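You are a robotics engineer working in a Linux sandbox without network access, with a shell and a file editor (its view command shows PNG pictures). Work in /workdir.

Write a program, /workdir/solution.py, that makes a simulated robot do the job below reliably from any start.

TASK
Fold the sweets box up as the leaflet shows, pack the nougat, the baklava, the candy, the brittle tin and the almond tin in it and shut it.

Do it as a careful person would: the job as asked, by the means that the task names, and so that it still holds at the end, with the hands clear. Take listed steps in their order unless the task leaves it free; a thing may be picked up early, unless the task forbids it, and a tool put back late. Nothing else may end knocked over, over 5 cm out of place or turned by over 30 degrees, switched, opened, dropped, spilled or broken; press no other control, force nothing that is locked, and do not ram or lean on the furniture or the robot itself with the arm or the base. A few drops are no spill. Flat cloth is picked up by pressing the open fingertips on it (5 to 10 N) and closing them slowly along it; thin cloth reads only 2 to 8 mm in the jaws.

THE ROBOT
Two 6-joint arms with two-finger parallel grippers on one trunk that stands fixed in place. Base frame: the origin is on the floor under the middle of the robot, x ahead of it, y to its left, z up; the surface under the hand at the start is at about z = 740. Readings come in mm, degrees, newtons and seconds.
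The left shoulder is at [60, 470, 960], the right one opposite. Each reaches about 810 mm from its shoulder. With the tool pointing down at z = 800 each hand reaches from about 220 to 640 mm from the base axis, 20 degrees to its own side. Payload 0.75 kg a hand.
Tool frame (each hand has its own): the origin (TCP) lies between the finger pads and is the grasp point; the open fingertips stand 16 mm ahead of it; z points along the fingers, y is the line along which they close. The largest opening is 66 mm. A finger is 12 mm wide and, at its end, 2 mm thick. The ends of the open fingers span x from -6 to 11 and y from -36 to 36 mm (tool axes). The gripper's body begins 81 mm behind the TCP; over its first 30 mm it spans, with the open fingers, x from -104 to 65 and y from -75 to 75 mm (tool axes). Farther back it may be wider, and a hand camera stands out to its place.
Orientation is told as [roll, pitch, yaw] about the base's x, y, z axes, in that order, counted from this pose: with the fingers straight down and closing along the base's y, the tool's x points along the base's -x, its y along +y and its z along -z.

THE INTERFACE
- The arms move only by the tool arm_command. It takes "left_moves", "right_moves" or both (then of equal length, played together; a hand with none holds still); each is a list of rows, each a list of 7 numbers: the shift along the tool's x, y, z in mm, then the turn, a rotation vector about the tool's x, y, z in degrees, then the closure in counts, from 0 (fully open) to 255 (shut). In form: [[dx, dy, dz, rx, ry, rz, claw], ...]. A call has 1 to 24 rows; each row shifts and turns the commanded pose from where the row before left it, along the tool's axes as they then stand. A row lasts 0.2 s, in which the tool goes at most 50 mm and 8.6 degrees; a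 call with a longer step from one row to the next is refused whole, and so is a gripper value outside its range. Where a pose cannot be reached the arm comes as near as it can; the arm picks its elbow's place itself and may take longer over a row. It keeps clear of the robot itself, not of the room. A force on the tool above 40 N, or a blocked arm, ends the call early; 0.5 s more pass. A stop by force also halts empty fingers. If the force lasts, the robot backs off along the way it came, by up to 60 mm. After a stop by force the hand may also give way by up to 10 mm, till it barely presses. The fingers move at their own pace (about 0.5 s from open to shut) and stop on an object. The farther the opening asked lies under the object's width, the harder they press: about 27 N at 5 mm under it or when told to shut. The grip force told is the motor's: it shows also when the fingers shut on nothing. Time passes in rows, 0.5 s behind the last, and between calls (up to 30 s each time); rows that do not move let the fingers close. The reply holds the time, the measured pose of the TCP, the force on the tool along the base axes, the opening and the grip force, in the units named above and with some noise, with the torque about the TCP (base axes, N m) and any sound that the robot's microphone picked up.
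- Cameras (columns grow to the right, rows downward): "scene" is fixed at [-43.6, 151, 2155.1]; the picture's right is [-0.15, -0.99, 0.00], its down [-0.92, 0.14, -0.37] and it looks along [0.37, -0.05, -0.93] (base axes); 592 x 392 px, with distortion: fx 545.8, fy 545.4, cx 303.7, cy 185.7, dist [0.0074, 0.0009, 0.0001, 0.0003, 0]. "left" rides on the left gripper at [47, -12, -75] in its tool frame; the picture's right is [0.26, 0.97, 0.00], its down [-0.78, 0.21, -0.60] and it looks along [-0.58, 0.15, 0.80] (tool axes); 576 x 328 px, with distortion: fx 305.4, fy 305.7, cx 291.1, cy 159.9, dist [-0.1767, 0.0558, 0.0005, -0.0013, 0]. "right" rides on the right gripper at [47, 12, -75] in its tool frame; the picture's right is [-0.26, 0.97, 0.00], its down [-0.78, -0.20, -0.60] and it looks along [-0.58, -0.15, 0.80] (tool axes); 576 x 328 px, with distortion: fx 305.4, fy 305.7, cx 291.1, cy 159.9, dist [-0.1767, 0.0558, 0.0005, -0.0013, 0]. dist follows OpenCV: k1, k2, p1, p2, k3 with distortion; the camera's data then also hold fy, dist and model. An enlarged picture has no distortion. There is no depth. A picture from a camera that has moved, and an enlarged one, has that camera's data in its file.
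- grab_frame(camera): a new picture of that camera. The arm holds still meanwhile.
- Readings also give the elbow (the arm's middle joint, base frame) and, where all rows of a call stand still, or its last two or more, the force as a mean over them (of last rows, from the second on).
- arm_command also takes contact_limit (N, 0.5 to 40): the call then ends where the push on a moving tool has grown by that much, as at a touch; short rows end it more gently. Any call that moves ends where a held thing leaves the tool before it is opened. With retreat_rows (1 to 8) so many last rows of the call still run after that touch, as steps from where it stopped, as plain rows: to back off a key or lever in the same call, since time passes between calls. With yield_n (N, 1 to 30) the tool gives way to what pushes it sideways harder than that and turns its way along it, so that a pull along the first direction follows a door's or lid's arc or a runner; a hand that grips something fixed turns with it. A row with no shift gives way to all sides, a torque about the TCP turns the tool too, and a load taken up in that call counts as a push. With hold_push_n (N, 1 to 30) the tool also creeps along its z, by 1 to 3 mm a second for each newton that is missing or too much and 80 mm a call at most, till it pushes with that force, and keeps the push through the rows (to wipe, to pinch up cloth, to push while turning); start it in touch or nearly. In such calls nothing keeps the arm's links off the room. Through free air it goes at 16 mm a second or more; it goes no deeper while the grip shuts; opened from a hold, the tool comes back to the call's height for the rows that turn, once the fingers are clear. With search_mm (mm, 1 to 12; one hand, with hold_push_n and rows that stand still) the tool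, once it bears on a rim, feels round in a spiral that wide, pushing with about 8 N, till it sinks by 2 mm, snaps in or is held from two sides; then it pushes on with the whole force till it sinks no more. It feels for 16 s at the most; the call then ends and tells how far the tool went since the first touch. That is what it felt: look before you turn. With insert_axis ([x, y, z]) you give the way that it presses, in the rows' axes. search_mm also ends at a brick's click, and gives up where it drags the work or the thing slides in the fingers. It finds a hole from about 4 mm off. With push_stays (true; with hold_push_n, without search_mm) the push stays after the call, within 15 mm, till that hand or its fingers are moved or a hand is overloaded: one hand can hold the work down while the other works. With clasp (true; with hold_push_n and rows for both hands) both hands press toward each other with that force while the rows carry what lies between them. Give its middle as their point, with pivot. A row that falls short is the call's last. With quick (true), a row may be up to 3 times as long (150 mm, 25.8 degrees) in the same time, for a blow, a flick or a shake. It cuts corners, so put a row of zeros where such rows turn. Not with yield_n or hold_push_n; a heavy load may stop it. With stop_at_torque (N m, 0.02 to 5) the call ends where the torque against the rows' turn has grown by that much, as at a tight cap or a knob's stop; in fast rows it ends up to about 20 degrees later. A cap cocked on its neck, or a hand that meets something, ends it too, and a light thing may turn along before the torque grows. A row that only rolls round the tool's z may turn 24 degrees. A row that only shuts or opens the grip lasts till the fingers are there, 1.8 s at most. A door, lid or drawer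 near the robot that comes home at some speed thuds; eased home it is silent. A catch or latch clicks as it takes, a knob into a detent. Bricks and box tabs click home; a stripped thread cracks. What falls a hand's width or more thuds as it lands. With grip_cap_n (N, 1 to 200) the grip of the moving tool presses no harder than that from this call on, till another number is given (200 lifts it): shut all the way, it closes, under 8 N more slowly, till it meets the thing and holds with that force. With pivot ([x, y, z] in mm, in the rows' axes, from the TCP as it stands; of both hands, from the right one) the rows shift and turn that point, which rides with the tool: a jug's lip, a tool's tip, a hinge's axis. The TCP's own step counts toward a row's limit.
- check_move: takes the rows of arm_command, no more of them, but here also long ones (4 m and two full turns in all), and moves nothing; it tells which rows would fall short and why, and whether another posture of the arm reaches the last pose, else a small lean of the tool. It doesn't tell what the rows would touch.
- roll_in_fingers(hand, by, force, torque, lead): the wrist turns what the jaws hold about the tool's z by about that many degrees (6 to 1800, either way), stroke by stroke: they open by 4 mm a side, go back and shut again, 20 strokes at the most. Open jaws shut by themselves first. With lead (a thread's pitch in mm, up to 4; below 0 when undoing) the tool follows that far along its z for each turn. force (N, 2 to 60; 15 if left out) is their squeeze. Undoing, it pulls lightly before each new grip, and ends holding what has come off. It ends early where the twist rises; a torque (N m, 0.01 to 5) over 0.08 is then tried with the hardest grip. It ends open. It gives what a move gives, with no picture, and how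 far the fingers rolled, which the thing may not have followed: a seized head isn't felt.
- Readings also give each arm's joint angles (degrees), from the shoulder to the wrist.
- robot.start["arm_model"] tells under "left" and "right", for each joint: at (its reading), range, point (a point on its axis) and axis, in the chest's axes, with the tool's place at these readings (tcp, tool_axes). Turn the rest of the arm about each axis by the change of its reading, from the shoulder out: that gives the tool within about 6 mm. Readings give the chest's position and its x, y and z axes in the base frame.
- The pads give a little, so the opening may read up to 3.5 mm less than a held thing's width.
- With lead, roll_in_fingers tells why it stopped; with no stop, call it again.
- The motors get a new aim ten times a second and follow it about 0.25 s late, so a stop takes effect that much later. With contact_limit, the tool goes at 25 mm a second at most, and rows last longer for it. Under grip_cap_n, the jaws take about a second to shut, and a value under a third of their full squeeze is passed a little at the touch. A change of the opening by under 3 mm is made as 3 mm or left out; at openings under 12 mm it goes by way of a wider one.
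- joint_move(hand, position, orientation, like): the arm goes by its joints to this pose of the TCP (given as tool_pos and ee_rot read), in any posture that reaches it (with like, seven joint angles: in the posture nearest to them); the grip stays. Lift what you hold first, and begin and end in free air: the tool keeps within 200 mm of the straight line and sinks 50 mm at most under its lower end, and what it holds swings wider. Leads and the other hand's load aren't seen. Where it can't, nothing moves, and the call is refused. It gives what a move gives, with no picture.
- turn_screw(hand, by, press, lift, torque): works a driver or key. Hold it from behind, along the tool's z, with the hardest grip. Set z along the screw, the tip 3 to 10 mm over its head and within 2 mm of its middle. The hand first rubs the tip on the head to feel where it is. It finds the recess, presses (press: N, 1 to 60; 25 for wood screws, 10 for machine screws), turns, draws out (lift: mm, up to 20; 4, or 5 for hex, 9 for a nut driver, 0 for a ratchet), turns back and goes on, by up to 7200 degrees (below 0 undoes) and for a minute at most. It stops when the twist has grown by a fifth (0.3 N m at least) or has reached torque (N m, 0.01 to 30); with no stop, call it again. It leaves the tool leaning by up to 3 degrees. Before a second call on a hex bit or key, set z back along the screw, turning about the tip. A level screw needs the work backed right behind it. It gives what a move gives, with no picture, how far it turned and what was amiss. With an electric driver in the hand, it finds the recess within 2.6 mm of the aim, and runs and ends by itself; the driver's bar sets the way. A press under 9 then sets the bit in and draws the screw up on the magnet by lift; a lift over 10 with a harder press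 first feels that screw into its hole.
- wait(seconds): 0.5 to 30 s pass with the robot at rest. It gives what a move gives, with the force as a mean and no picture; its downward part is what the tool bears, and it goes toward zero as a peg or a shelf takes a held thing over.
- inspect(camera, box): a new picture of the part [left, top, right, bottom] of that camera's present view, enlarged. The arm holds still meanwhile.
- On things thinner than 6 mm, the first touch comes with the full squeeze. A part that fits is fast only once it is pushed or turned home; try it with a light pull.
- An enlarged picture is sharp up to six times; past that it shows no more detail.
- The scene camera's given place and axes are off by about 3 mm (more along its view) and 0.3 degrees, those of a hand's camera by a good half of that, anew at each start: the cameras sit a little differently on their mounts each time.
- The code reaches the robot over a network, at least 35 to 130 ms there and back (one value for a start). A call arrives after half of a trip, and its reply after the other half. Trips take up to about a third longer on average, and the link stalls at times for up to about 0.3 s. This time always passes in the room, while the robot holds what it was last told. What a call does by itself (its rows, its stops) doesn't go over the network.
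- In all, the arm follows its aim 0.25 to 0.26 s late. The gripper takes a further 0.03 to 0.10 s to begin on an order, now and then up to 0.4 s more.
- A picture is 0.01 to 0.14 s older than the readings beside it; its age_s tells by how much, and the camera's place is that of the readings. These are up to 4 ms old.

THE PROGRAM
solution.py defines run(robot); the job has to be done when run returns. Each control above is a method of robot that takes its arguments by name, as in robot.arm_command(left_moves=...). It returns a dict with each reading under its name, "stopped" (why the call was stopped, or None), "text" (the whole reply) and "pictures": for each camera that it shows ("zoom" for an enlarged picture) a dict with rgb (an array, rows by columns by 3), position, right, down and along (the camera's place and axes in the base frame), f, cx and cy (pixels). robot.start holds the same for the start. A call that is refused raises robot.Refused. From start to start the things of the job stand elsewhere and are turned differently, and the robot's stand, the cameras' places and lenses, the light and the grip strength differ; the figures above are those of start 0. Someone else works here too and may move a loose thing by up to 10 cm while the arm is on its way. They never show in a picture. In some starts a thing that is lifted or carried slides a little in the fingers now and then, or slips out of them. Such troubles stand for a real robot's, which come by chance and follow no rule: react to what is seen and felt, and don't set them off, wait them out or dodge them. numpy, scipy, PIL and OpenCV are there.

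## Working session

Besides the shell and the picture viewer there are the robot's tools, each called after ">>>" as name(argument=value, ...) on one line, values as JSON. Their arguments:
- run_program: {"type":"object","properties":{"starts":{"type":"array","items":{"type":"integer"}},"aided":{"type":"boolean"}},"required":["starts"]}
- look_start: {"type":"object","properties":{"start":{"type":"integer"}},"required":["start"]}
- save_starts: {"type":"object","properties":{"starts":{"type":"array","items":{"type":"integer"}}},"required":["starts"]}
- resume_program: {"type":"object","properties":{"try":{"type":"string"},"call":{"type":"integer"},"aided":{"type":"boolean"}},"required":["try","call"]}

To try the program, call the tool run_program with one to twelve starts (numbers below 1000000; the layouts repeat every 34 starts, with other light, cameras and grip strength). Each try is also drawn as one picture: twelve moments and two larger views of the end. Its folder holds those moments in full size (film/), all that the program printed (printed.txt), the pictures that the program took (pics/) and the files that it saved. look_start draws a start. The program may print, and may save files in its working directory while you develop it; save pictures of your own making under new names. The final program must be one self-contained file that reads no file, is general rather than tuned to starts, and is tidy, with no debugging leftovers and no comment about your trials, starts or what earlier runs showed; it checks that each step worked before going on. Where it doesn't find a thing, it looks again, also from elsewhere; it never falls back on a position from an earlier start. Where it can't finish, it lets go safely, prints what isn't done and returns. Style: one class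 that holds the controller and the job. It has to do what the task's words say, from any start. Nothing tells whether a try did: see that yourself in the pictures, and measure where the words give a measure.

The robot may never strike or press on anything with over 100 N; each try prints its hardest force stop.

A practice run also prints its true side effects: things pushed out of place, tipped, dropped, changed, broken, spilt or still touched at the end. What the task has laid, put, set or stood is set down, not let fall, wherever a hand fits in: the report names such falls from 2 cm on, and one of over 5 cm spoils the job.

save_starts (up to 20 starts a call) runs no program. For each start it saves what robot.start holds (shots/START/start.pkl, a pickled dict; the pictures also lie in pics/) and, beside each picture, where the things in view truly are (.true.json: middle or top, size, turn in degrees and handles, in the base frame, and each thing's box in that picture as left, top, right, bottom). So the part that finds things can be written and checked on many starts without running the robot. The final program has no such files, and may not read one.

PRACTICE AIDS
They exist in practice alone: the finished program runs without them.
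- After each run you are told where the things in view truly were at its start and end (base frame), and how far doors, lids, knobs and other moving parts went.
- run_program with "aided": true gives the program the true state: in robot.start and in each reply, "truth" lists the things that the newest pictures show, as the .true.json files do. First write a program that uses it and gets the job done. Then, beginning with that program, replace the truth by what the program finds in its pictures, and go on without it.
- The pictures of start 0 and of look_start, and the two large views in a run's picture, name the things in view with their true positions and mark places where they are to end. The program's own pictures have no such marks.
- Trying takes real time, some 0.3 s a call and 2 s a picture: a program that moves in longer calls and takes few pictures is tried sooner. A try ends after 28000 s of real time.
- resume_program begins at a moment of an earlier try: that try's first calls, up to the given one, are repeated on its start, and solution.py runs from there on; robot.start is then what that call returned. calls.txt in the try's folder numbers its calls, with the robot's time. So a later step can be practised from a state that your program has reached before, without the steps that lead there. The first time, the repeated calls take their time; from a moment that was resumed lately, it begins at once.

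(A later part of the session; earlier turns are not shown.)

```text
truly, parts that move: sweets box left side turns from 90 (shut) to 0 (open) degrees: 0 at the start, 0 to 147.5 on the way, 89.6 at the end; sweets box left front ear turns from 90 (shut) to 0 (open) degrees: -0 at the start, -30.9 to 141 on the way, 89.6 at the end; sweets box lid turns from 90 (shut) to 0 (open) degrees: -0 at the start, -0.4 to 93.7 on the way, 93.6 at the end; sweets box back wall turns from 90 (shut) to 0 (open) degrees: -0 at the start, -0.4 to 89 on the way, 88 at the end; sweets box right lid wing turns from 90 (shut) to 0 (open) degrees: 0 at the start, 0 to 155.3 on the way, 91.5 at the end; sweets box left lid wing turns from 90 (shut) to 0 (open) degrees: 0 at the start, 0 to 145.4 on the way, 87.9 at the end; sweets box lid flap turns from 90 (shut) to 0 (open) degrees: 0 at the start, 0 to 134.1 on the way, 86.2 at the end; sweets box front wall turns from 90 (shut) to 0 (open) degrees: -0 at the start, -0.2 to 90.7 on the way, 89.4 at the end
The box is folded, packed and shut.

start 3409: the program ran to its end; ended at 2116 s after 1146 calls; force stops 0; side effects: none; picture: runs/075_start3409/film.png
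truly, at the start (base frame, mm): sweets box middle [458.0, -49.0, 741.0], turned 24.0 degrees; nougat middle [297.0, 427.0, 750.0], turned -116.0 degrees; sweets box inside top [457.0, -47.0, 743.0], turned 24.0 degrees; baklava middle [289.0, 294.0, 750.0], turned -174.0 degrees; candy middle [552.0, 343.0, 750.0], turned 44.0 degrees; brittle tin middle [332.0, -477.0, 750.0], turned -177.0 degrees; almond tin middle [504.0, -327.0, 750.0], turned 84.0 degrees; sweets box lid middle [371.0, 146.0, 741.0], turned to 0.0 degrees (shut 90.0, open 0.0); sweets box left lid wing middle [280.0, 109.0, 741.0], turned to 0.0 degrees (shut 90.0, open 0.0); sweets box left side middle [358.0, -93.0, 741.0], turned to 0.0 degrees (shut 90.0, open 0.0); sweets box left front ear middle [403.0, -193.0, 741.0], turned to -0.0 degrees (shut 90.0, open 0.0); sweets box lid flap middle [331.0, 237.0, 741.0], turned to 0.0 degrees (shut 90.0, open 0.0); sweets box back wall middle [413.0, 51.0, 741.0], turned to -0.0 degrees (shut 90.0, open 0.0); sweets box left back ear middle [314.0, 6.0, 741.0], turned to 0.0 degrees (shut 90.0, open 0.0); sweets box right lid wing middle [460.0, 189.0, 741.0], turned to 0.0 degrees (shut 90.0, open 0.0); sweets box front wall middle [502.0, -149.0, 741.0], turned to -0.0 degrees (shut 90.0, open 0.0)
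truly, at the end (base frame, mm): sweets box middle [389.0, -15.0, 741.0], turned 3.0 degrees; nougat middle [338.0, 7.0, 753.0], turned -88.0 degrees; sweets box inside top [389.0, -13.0, 743.0], turned 3.0 degrees; baklava middle [386.0, 10.0, 753.0], turned 93.0 degrees; candy middle [432.0, 14.0, 753.0], turned 93.0 degrees; brittle tin middle [360.0, -55.0, 753.0], turned -86.0 degrees; almond tin middle [422.0, -52.0, 753.0], turned 118.0 degrees; sweets box wall top middle [393.0, -96.0, 792.0], turned to 89.7 degrees (shut 90.0, open 0.0); sweets box front wall middle [394.0, -99.0, 767.0], turned to 89.4 degrees (shut 90.0, open 0.0); sweets box inner wall middle [393.0, -92.0, 767.0], turned to 89.5 degrees (shut 90.0, open 0.0); sweets box lid flap middle [393.0, -88.0, 768.0], turned to 86.2 degrees (shut 90.0, open 0.0); sweets box lid middle [389.0, -8.0, 790.0], turned to 93.5 degrees (shut 90.0, open 0.0); sweets box right side middle [474.0, -11.0, 767.0], turned to 89.4 degrees (shut 90.0, open 0.0); sweets box right back ear middle [441.0, 69.0, 767.0], turned to 89.4 degrees (shut 90.0, open 0.0); sweets box right lid wing middle [468.0, -7.0, 771.0], turned to 91.9 degrees (shut 90.0, open 0.0); sweets box back wall middle [385.0, 70.0, 767.0], turned to 87.6 degrees (shut 90.0, open 0.0)
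truly, parts that move: sweets box lid turns from 90 (shut) to 0 (open) degrees: 0 at the start, -0.2 to 93.5 on the way, 93.5 at the end; sweets box left lid wing turns from 90 (shut) to 0 (open) degrees: 0 at the start, 0 to 159.4 on the way, 90.1 at the end; sweets box left side turns from 90 (shut) to 0 (open) degrees: 0 at the start, 0 to 143 on the way, 89.4 at the end; sweets box left front ear turns from 90 (shut) to 0 (open) degrees: -0 at the start, -19 to 137.5 on the way, 89.6 at the end; sweets box lid flap turns from 90 (shut) to 0 (open) degrees: 0 at the start, 0 to 137.1 on the way, 86.2 at the end; sweets box back wall turns from 90 (shut) to 0 (open) degrees: -0 at the start, -1.3 to 90.5 on the way, 87.6 at the end; sweets box left back ear turns from 90 (shut) to 0 (open) degrees: 0 at the start, -18.9 to 142 on the way, 89.4 at the end; sweets box right lid wing turns from 90 (shut) to 0 (open) degrees: 0 at the start, 0 to 155.7 on the way, 91.9 at the end
The box is folded, packed and shut.

start 3410: the program ran to its end; ended at 2342 s after 1124 calls; force stops 0; side effects: none; picture: runs/075_start3410/film.png
truly, at the start (base frame, mm): sweets box middle [433.0, -131.0, 741.0], turned 6.0 degrees; nougat middle [568.0, 225.0, 750.0], turned -166.0 degrees; sweets box inside top [433.0, -129.0, 743.0], turned 6.0 degrees; baklava middle [422.0, 321.0, 750.0], turned 78.0 degrees; candy middle [704.0, 298.0, 750.0], turned -155.0 degrees; brittle tin middle [615.0, -404.0, 750.0], turned 37.0 degrees; almond tin middle [630.0, -302.0, 750.0], turned 75.0 degrees; sweets box left side middle [324.0, -143.0, 741.0], turned to -0.0 degrees (shut 90.0, open 0.0); sweets box left back ear middle [312.0, -35.0, 741.0],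 turned to 0.0 degrees (shut 90.0, open 0.0); sweets box left front ear middle [337.0, -252.0, 741.0], turned to -0.0 degrees (shut 90.0, open 0.0); sweets box left lid wing middle [311.0, 73.0, 741.0], turned to 0.0 degrees (shut 90.0, open 0.0); sweets box back wall middle [421.0, -22.0, 741.0], turned to -0.0 degrees (shut 90.0, open 0.0); sweets box lid flap middle [398.0, 180.0, 741.0], turned to 0.0 degrees (shut 90.0, open 0.0); sweets box lid middle [409.0, 81.0, 741.0], turned to 0.0 degrees (shut 90.0, open 0.0); sweets box front wall middle [445.0, -240.0, 741.0], turned to -0.0 degrees (shut 90.0, open 0.0); sweets box wall top middle [448.0, -268.0, 741.0], turned to -0.0 degrees (shut 90.0, open 0.0)
truly, at the end (base frame, mm): sweets box middle [393.0, -8.0, 741.0], turned 0.0 degrees; nougat middle [341.0, 17.0, 753.0], turned 91.0 degrees; sweets box inside top [393.0, -6.0, 743.0], turned 0.0 degrees; baklava middle [392.0, 15.0, 753.0], turned 90.0 degrees; candy middle [438.0, 18.0, 753.0], turned 90.0 degrees; brittle tin middle [361.0, -48.0, 753.0], turned 121.0 degrees; almond tin middle [426.0, -48.0, 753.0], turned 168.0 degrees; sweets box wall top middle [394.0, -89.0, 792.0], turned to 89.4 degrees (shut 90.0, open 0.0); sweets box front wall middle [394.0, -92.0, 767.0], turned to 89.4 degrees (shut 90.0, open 0.0); sweets box inner wall middle [394.0, -85.0, 767.0], turned to 89.8 degrees (shut 90.0, open 0.0); sweets box lid flap middle [394.0, -80.0, 769.0], turned to 86.5 degrees (shut 90.0, open 0.0); sweets box lid middle [393.0, -1.0, 790.0], turned to 93.2 degrees (shut 90.0, open 0.0); sweets box right side middle [477.0, -7.0, 767.0], turned to 89.4 degrees (shut 90.0, open 0.0); sweets box right lid wing middle [472.0, -3.0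, 771.0], turned to 92.0 degrees (shut 90.0, open 0.0); sweets box right back ear middle [449.0, 74.0, 767.0], turned to 89.4 degrees (shut 90.0, open 0.0); sweets box back wall middle [393.0, 77.0, 767.0], turned to 87.5 degrees (shut 90.0, open 0.0)
truly, parts that move: sweets box left side turns from 90 (shut) to 0 (open) degrees: -0 at the start, -0 to 142.4 on the way, 89.4 at the end; sweets box left back ear turns from 90 (shut) to 0 (open) degrees: 0 at the start, -17.4 to 141.7 on the way, 89.4 at the end; sweets box left front ear turns from 90 (shut) to 0 (open) degrees: -0 at the start, -17.5 to 137.4 on the way, 89.6 at the end; sweets box left lid wing turns from 90 (shut) to 0 (open) degrees: 0 at the start, 0 to 158.2 on the way, 89 at the end; sweets box back wall turns from 90 (shut) to 0 (open) degrees: -0 at the start, -0.7 to 90.4 on the way, 87.5 at the end; sweets box lid flap turns from 90 (shut) to 0 (open) degrees: 0 at the start, 0 to 132.4 on the way, 86.5 at the end; sweets box lid turns from 90 (shut) to 0 (open) degrees: 0 at the start, -0.2 to 93.2 on the way, 93.2 at the end; sweets box front wall turns from 90 (shut) to 0 (open) degrees: -0 at the start, -0.2 to 91.3 on the way, 89.4 at the end
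The box is folded, packed and shut.

start 3411: the program ran to its end; ended at 2092 s after 1087 calls; force stops 0; side effects: none; picture: runs/075_start3411/film.png
truly, at the start (base frame, mm): sweets box middle [406.0, 5.0, 741.0], turned 2.0 degrees; nougat middle [379.0, 410.0, 750.0], turned -50.0 degrees; sweets box inside top [406.0, 7.0, 743.0], turned 2.0 degrees; baklava middle [578.0, 377.0, 750.0], turned 137.0 degrees; candy middle [650.0, 348.0, 750.0], turned -89.0 degrees; brittle tin middle [679.0, -324.0, 750.0], turned 46.0 degrees; almond tin middle [353.0, -310.0, 750.0], turned 44.0 degrees; sweets box lid middle [398.0, 218.0, 741.0], turned to 0.0 degrees (shut 90.0, open 0.0); sweets box left lid wing middle [299.0, 218.0, 741.0], turned to 0.0 degrees (shut 90.0, open 0.0); sweets box back wall middle [402.0, 114.0, 741.0], turned to -0.0 degrees (shut 90.0, open 0.0); sweets box left front ear middle [301.0, -109.0, 741.0], turned to -0.0 degrees (shut 90.0, open 0.0); sweets box left back ear middle [293.0, 110.0, 741.0], turned to 0.0 degrees (shut 90.0, open 0.0); sweets box lid flap middle [394.0, 318.0, 741.0], turned to 0.0 degrees (shut 90.0, open 0.0); sweets box wall top middle [411.0, -132.0, 741.0], turned to -0.0 degrees (shut 90.0, open 0.0); sweets box front wall middle [410.0, -104.0, 741.0], turned to -0.0 degrees (shut 90.0, open 0.0); sweets box inner wall middle [412.0, -160.0, 741.0], turned to -0.0 degrees (shut 90.0, open 0.0)
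truly, at the end (base frame, mm): sweets box middle [397.0, -11.0, 741.0], turned 4.0 degrees; nougat middle [346.0, 9.0, 753.0], turned -87.0 degrees; sweets box inside top [397.0, -9.0, 743.0], turned 4.0 degrees; baklava middle [393.0, 16.0, 753.0], turned 94.0 degrees; candy middle [438.0, 17.0, 753.0], turned -86.0 degrees; brittle tin middle [371.0, -46.0, 753.0], turned -66.0 degrees; almond tin middle [430.0, -46.0, 753.0], turned 132.0 degrees; sweets box wall top middle [403.0, -92.0, 792.0], turned to 90.1 degrees (shut 90.0, open 0.0); sweets box front wall middle [403.0, -95.0, 767.0], turned to 89.4 degrees (shut 90.0, open 0.0); sweets box inner wall middle [402.0, -88.0, 767.0], turned to 89.0 degrees (shut 90.0, open 0.0); sweets box lid flap middle [402.0, -83.0, 769.0], turned to 86.4 degrees (shut 90.0, open 0.0); sweets box lid middle [396.0, -4.0, 790.0], turned to 93.3 degrees (shut 90.0, open 0.0); sweets box right back ear middle [447.0, 74.0, 767.0], turned to 89.4 degrees (shut 90.0, open 0.0); sweets box right lid wing middle [476.0, -1.0, 771.0], turned to 88.5 degrees (shut 90.0, open 0.0); sweets box right side middle [481.0, -5.0, 767.0], turned to 89.4 degrees (shut 90.0, open 0.0); sweets box back wall middle [390.0, 74.0, 767.0], turned to 87.5 degrees (shut 90.0, open 0.0)
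truly, parts that move: sweets box lid turns from 90 (shut) to 0 (open) degrees: 0 at the start, -0.5 to 93.3 on the way, 93.3 at the end; sweets box left lid wing turns from 90 (shut) to 0 (open) degrees: 0 at the start, 0 to 150.4 on the way, 88.6 at the end; sweets box back wall turns from 90 (shut) to 0 (open) degrees: -0 at the start, -0.6 to 90.5 on the way, 87.5 at the end; sweets box left front ear turns from 90 (shut) to 0 (open) degrees: -0 at the start, -21.9 to 140.8 on the way, 89.6 at the end; sweets box left back ear turns from 90 (shut) to 0 (open) degrees: 0 at the start, -21.9 to 141.5 on the way, 89.4 at the end; sweets box lid flap turns from 90 (shut) to 0 (open) degrees: 0 at the start, 0 to 135.5 on the way, 86.4 at the end; sweets box wall top turns from 90 (shut) to 0 (open) degrees: -0 at the start, -0 to 91.5 on the way, 90.1 at the end; sweets box front wall turns from 90 (shut) to 0 (open) degrees: -0 at the start, -0.3 to 90.6 on the way, 89.4 at the end
Trouble: the almond tin slipped out
The box is folded, packed and shut.
```

```bash
cd /workdir; cmp solution.py dev/final_v2.py && cmp solution.py runs/075_start3411/solution.py && echo "solution.py is the tested file"; grep -c . runs/075_*/printed.txt; python3 - <<'E'
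import cv2,glob,numpy as np,os
ims=[]
for st in range(3400,3412):
    f=sorted(glob.glob(f'runs/075_start{st}/pics/*.png'),key=lambda p:int(os.path.basename(p).split('_')[0]))[-3]
    im=cv2.resize(cv2.imread(f),(430,245));cv2.putText(im,str(st),(6,22),0,.7,(0,255,255),2);ims.append(im)
cv2.imwrite('/tmp/m.png',np.vstack([np.hstack(ims[i:i+3]) for i in range(0,12,3)]))
E
ls runs/075_start3401/pics | grep png | sort -n | head -60 | tr '\n' ' '
```

```text
solution.py is the tested file
runs/075_start3400/printed.txt:2
runs/075_start3401/printed.txt:3
runs/075_start3402/printed.txt:2
runs/075_start3403/printed.txt:1
runs/075_start3404/printed.txt:2
runs/075_start3405/printed.txt:1
runs/075_start3406/printed.txt:2
runs/075_start3407/printed.txt:2
runs/075_start3408/printed.txt:1
runs/075_start3409/printed.txt:1
runs/075_start3410/printed.txt:1
runs/075_start3411/printed.txt:2
000_left.png 000_right.png 000_scene.png 004_scene.png 007_left.png 011_left.png 014_left.png 016_left.png 019_left.png 021_left.png 023_scene.png 025_right.png 028_right.png 030_right.png 033_right.png 035_right.png 038_right.png 041_scene.png 044_right.png 048_right.png 062_right.png 074_zoom.png 075_zoom.png 077_zoom.png 078_zoom.png 082_right.png 085_right.png 099_right.png 111_zoom.png 112_zoom.png 114_zoom.png 115_zoom.png 119_left.png 122_left.png 135_left.png 146_zoom.png 147_zoom.png 149_zoom.png 150_zoom.png 163_zoom.png 164_zoom.png 166_zoom.png 167_zoom.png 182_zoom.png 187_zoom.png 188_zoom.png 191_zoom.png 192_zoom.png 209_zoom.png 214_zoom.png 215_zoom.png 217_zoom.png 218_zoom.png 262_zoom.png 263_zoom.png 265_zoom.png 266_zoom.png 281_zoom.png 286_zoom.png 287_zoom.png 
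```

View /tmp/m.png

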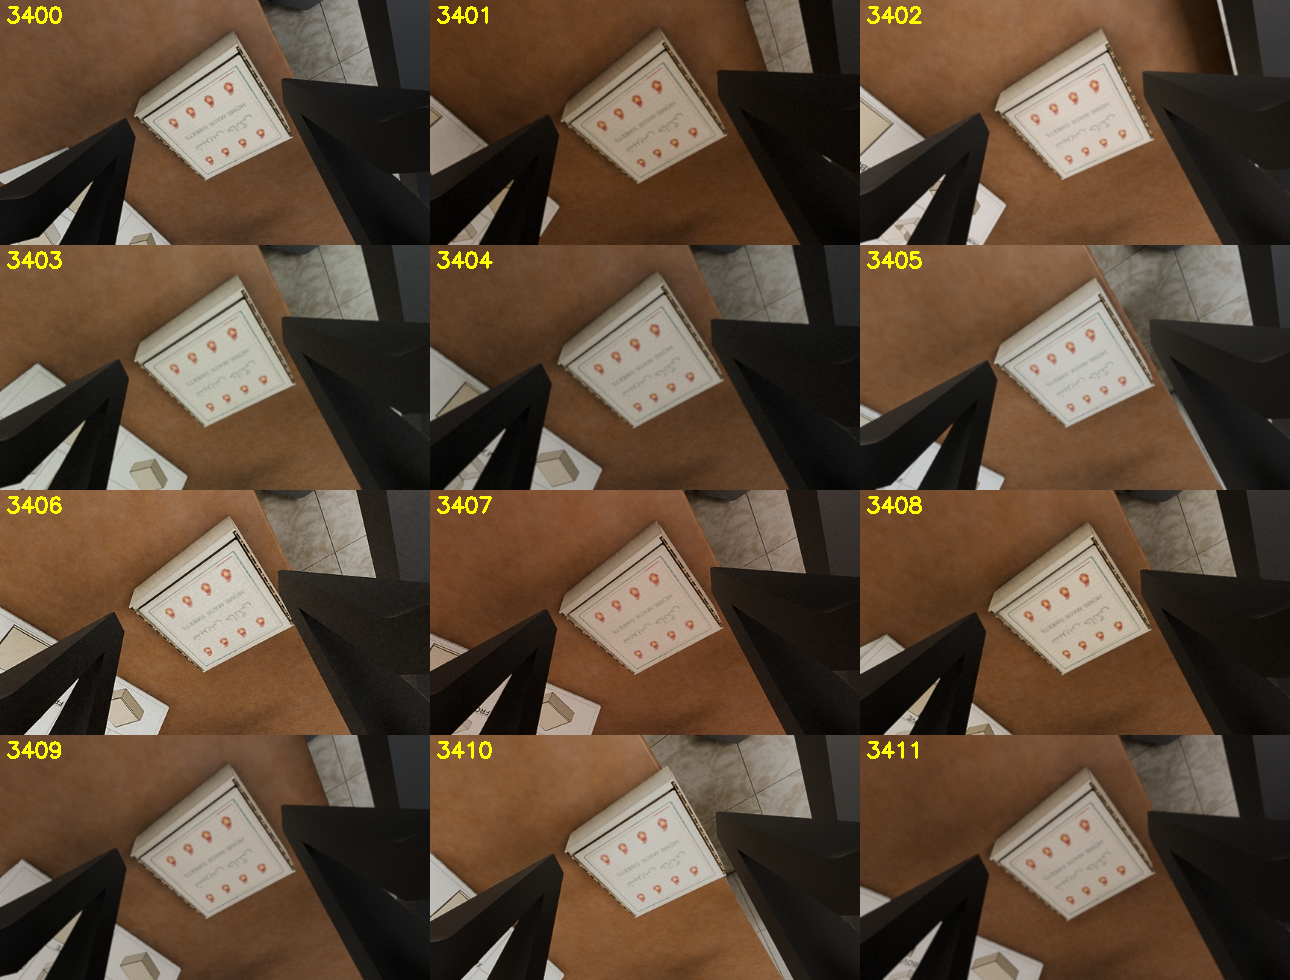

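View /workdir/runs/075_start3401/film.png

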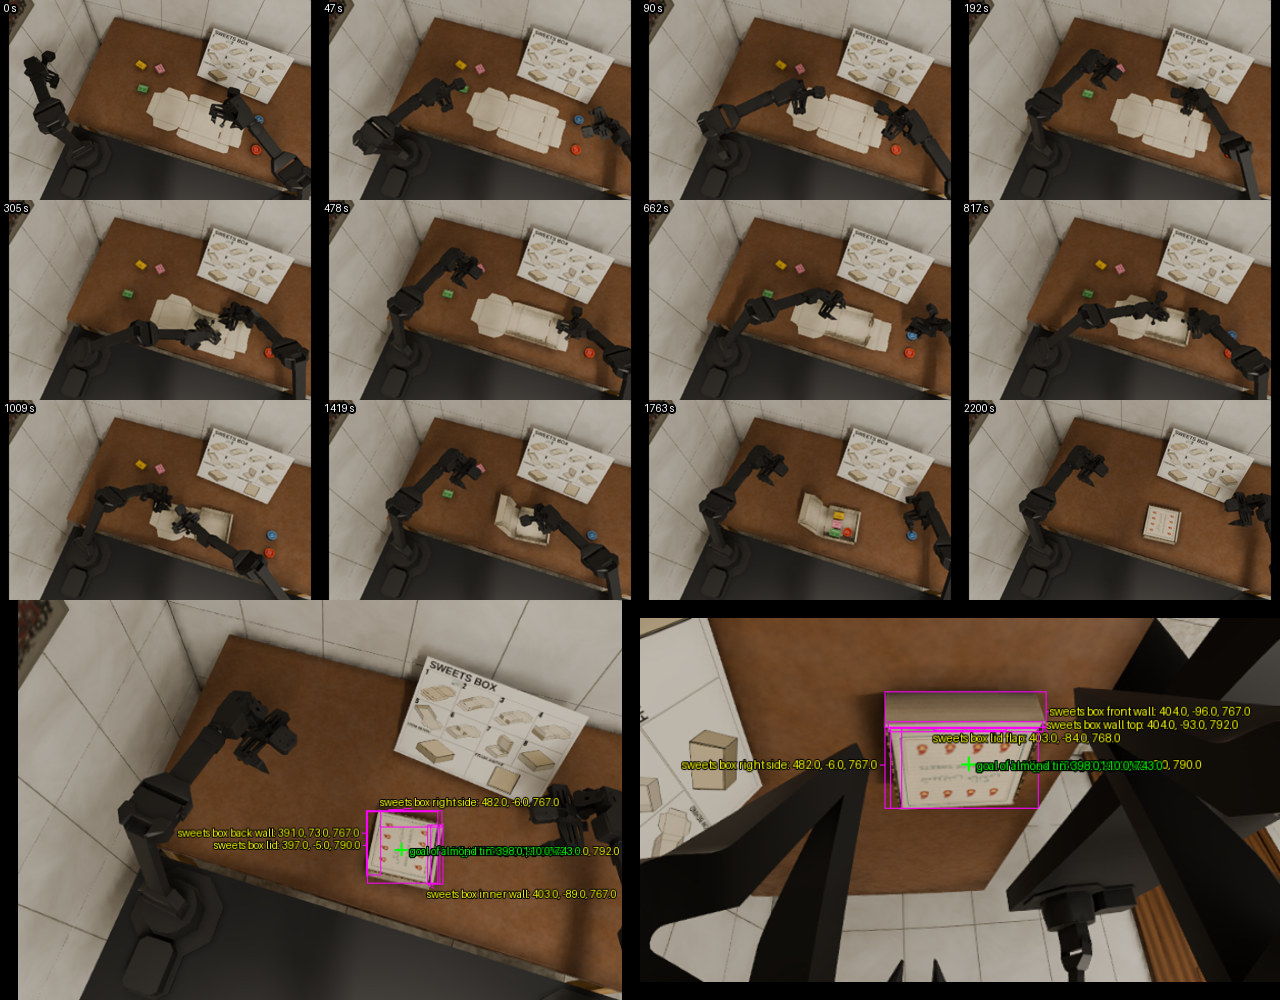

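```bash
cd /workdir && cmp solution.py dev/final_v2.py && echo identical && python3 -m py_compile solution.py && echo compiles && wc -l solution.py && grep -nE "open\(|imwrite|imread|pickle|truth|np\.load|np\.save" solution.py | head
```

```text
identical
compiles
2055 solution.py
```

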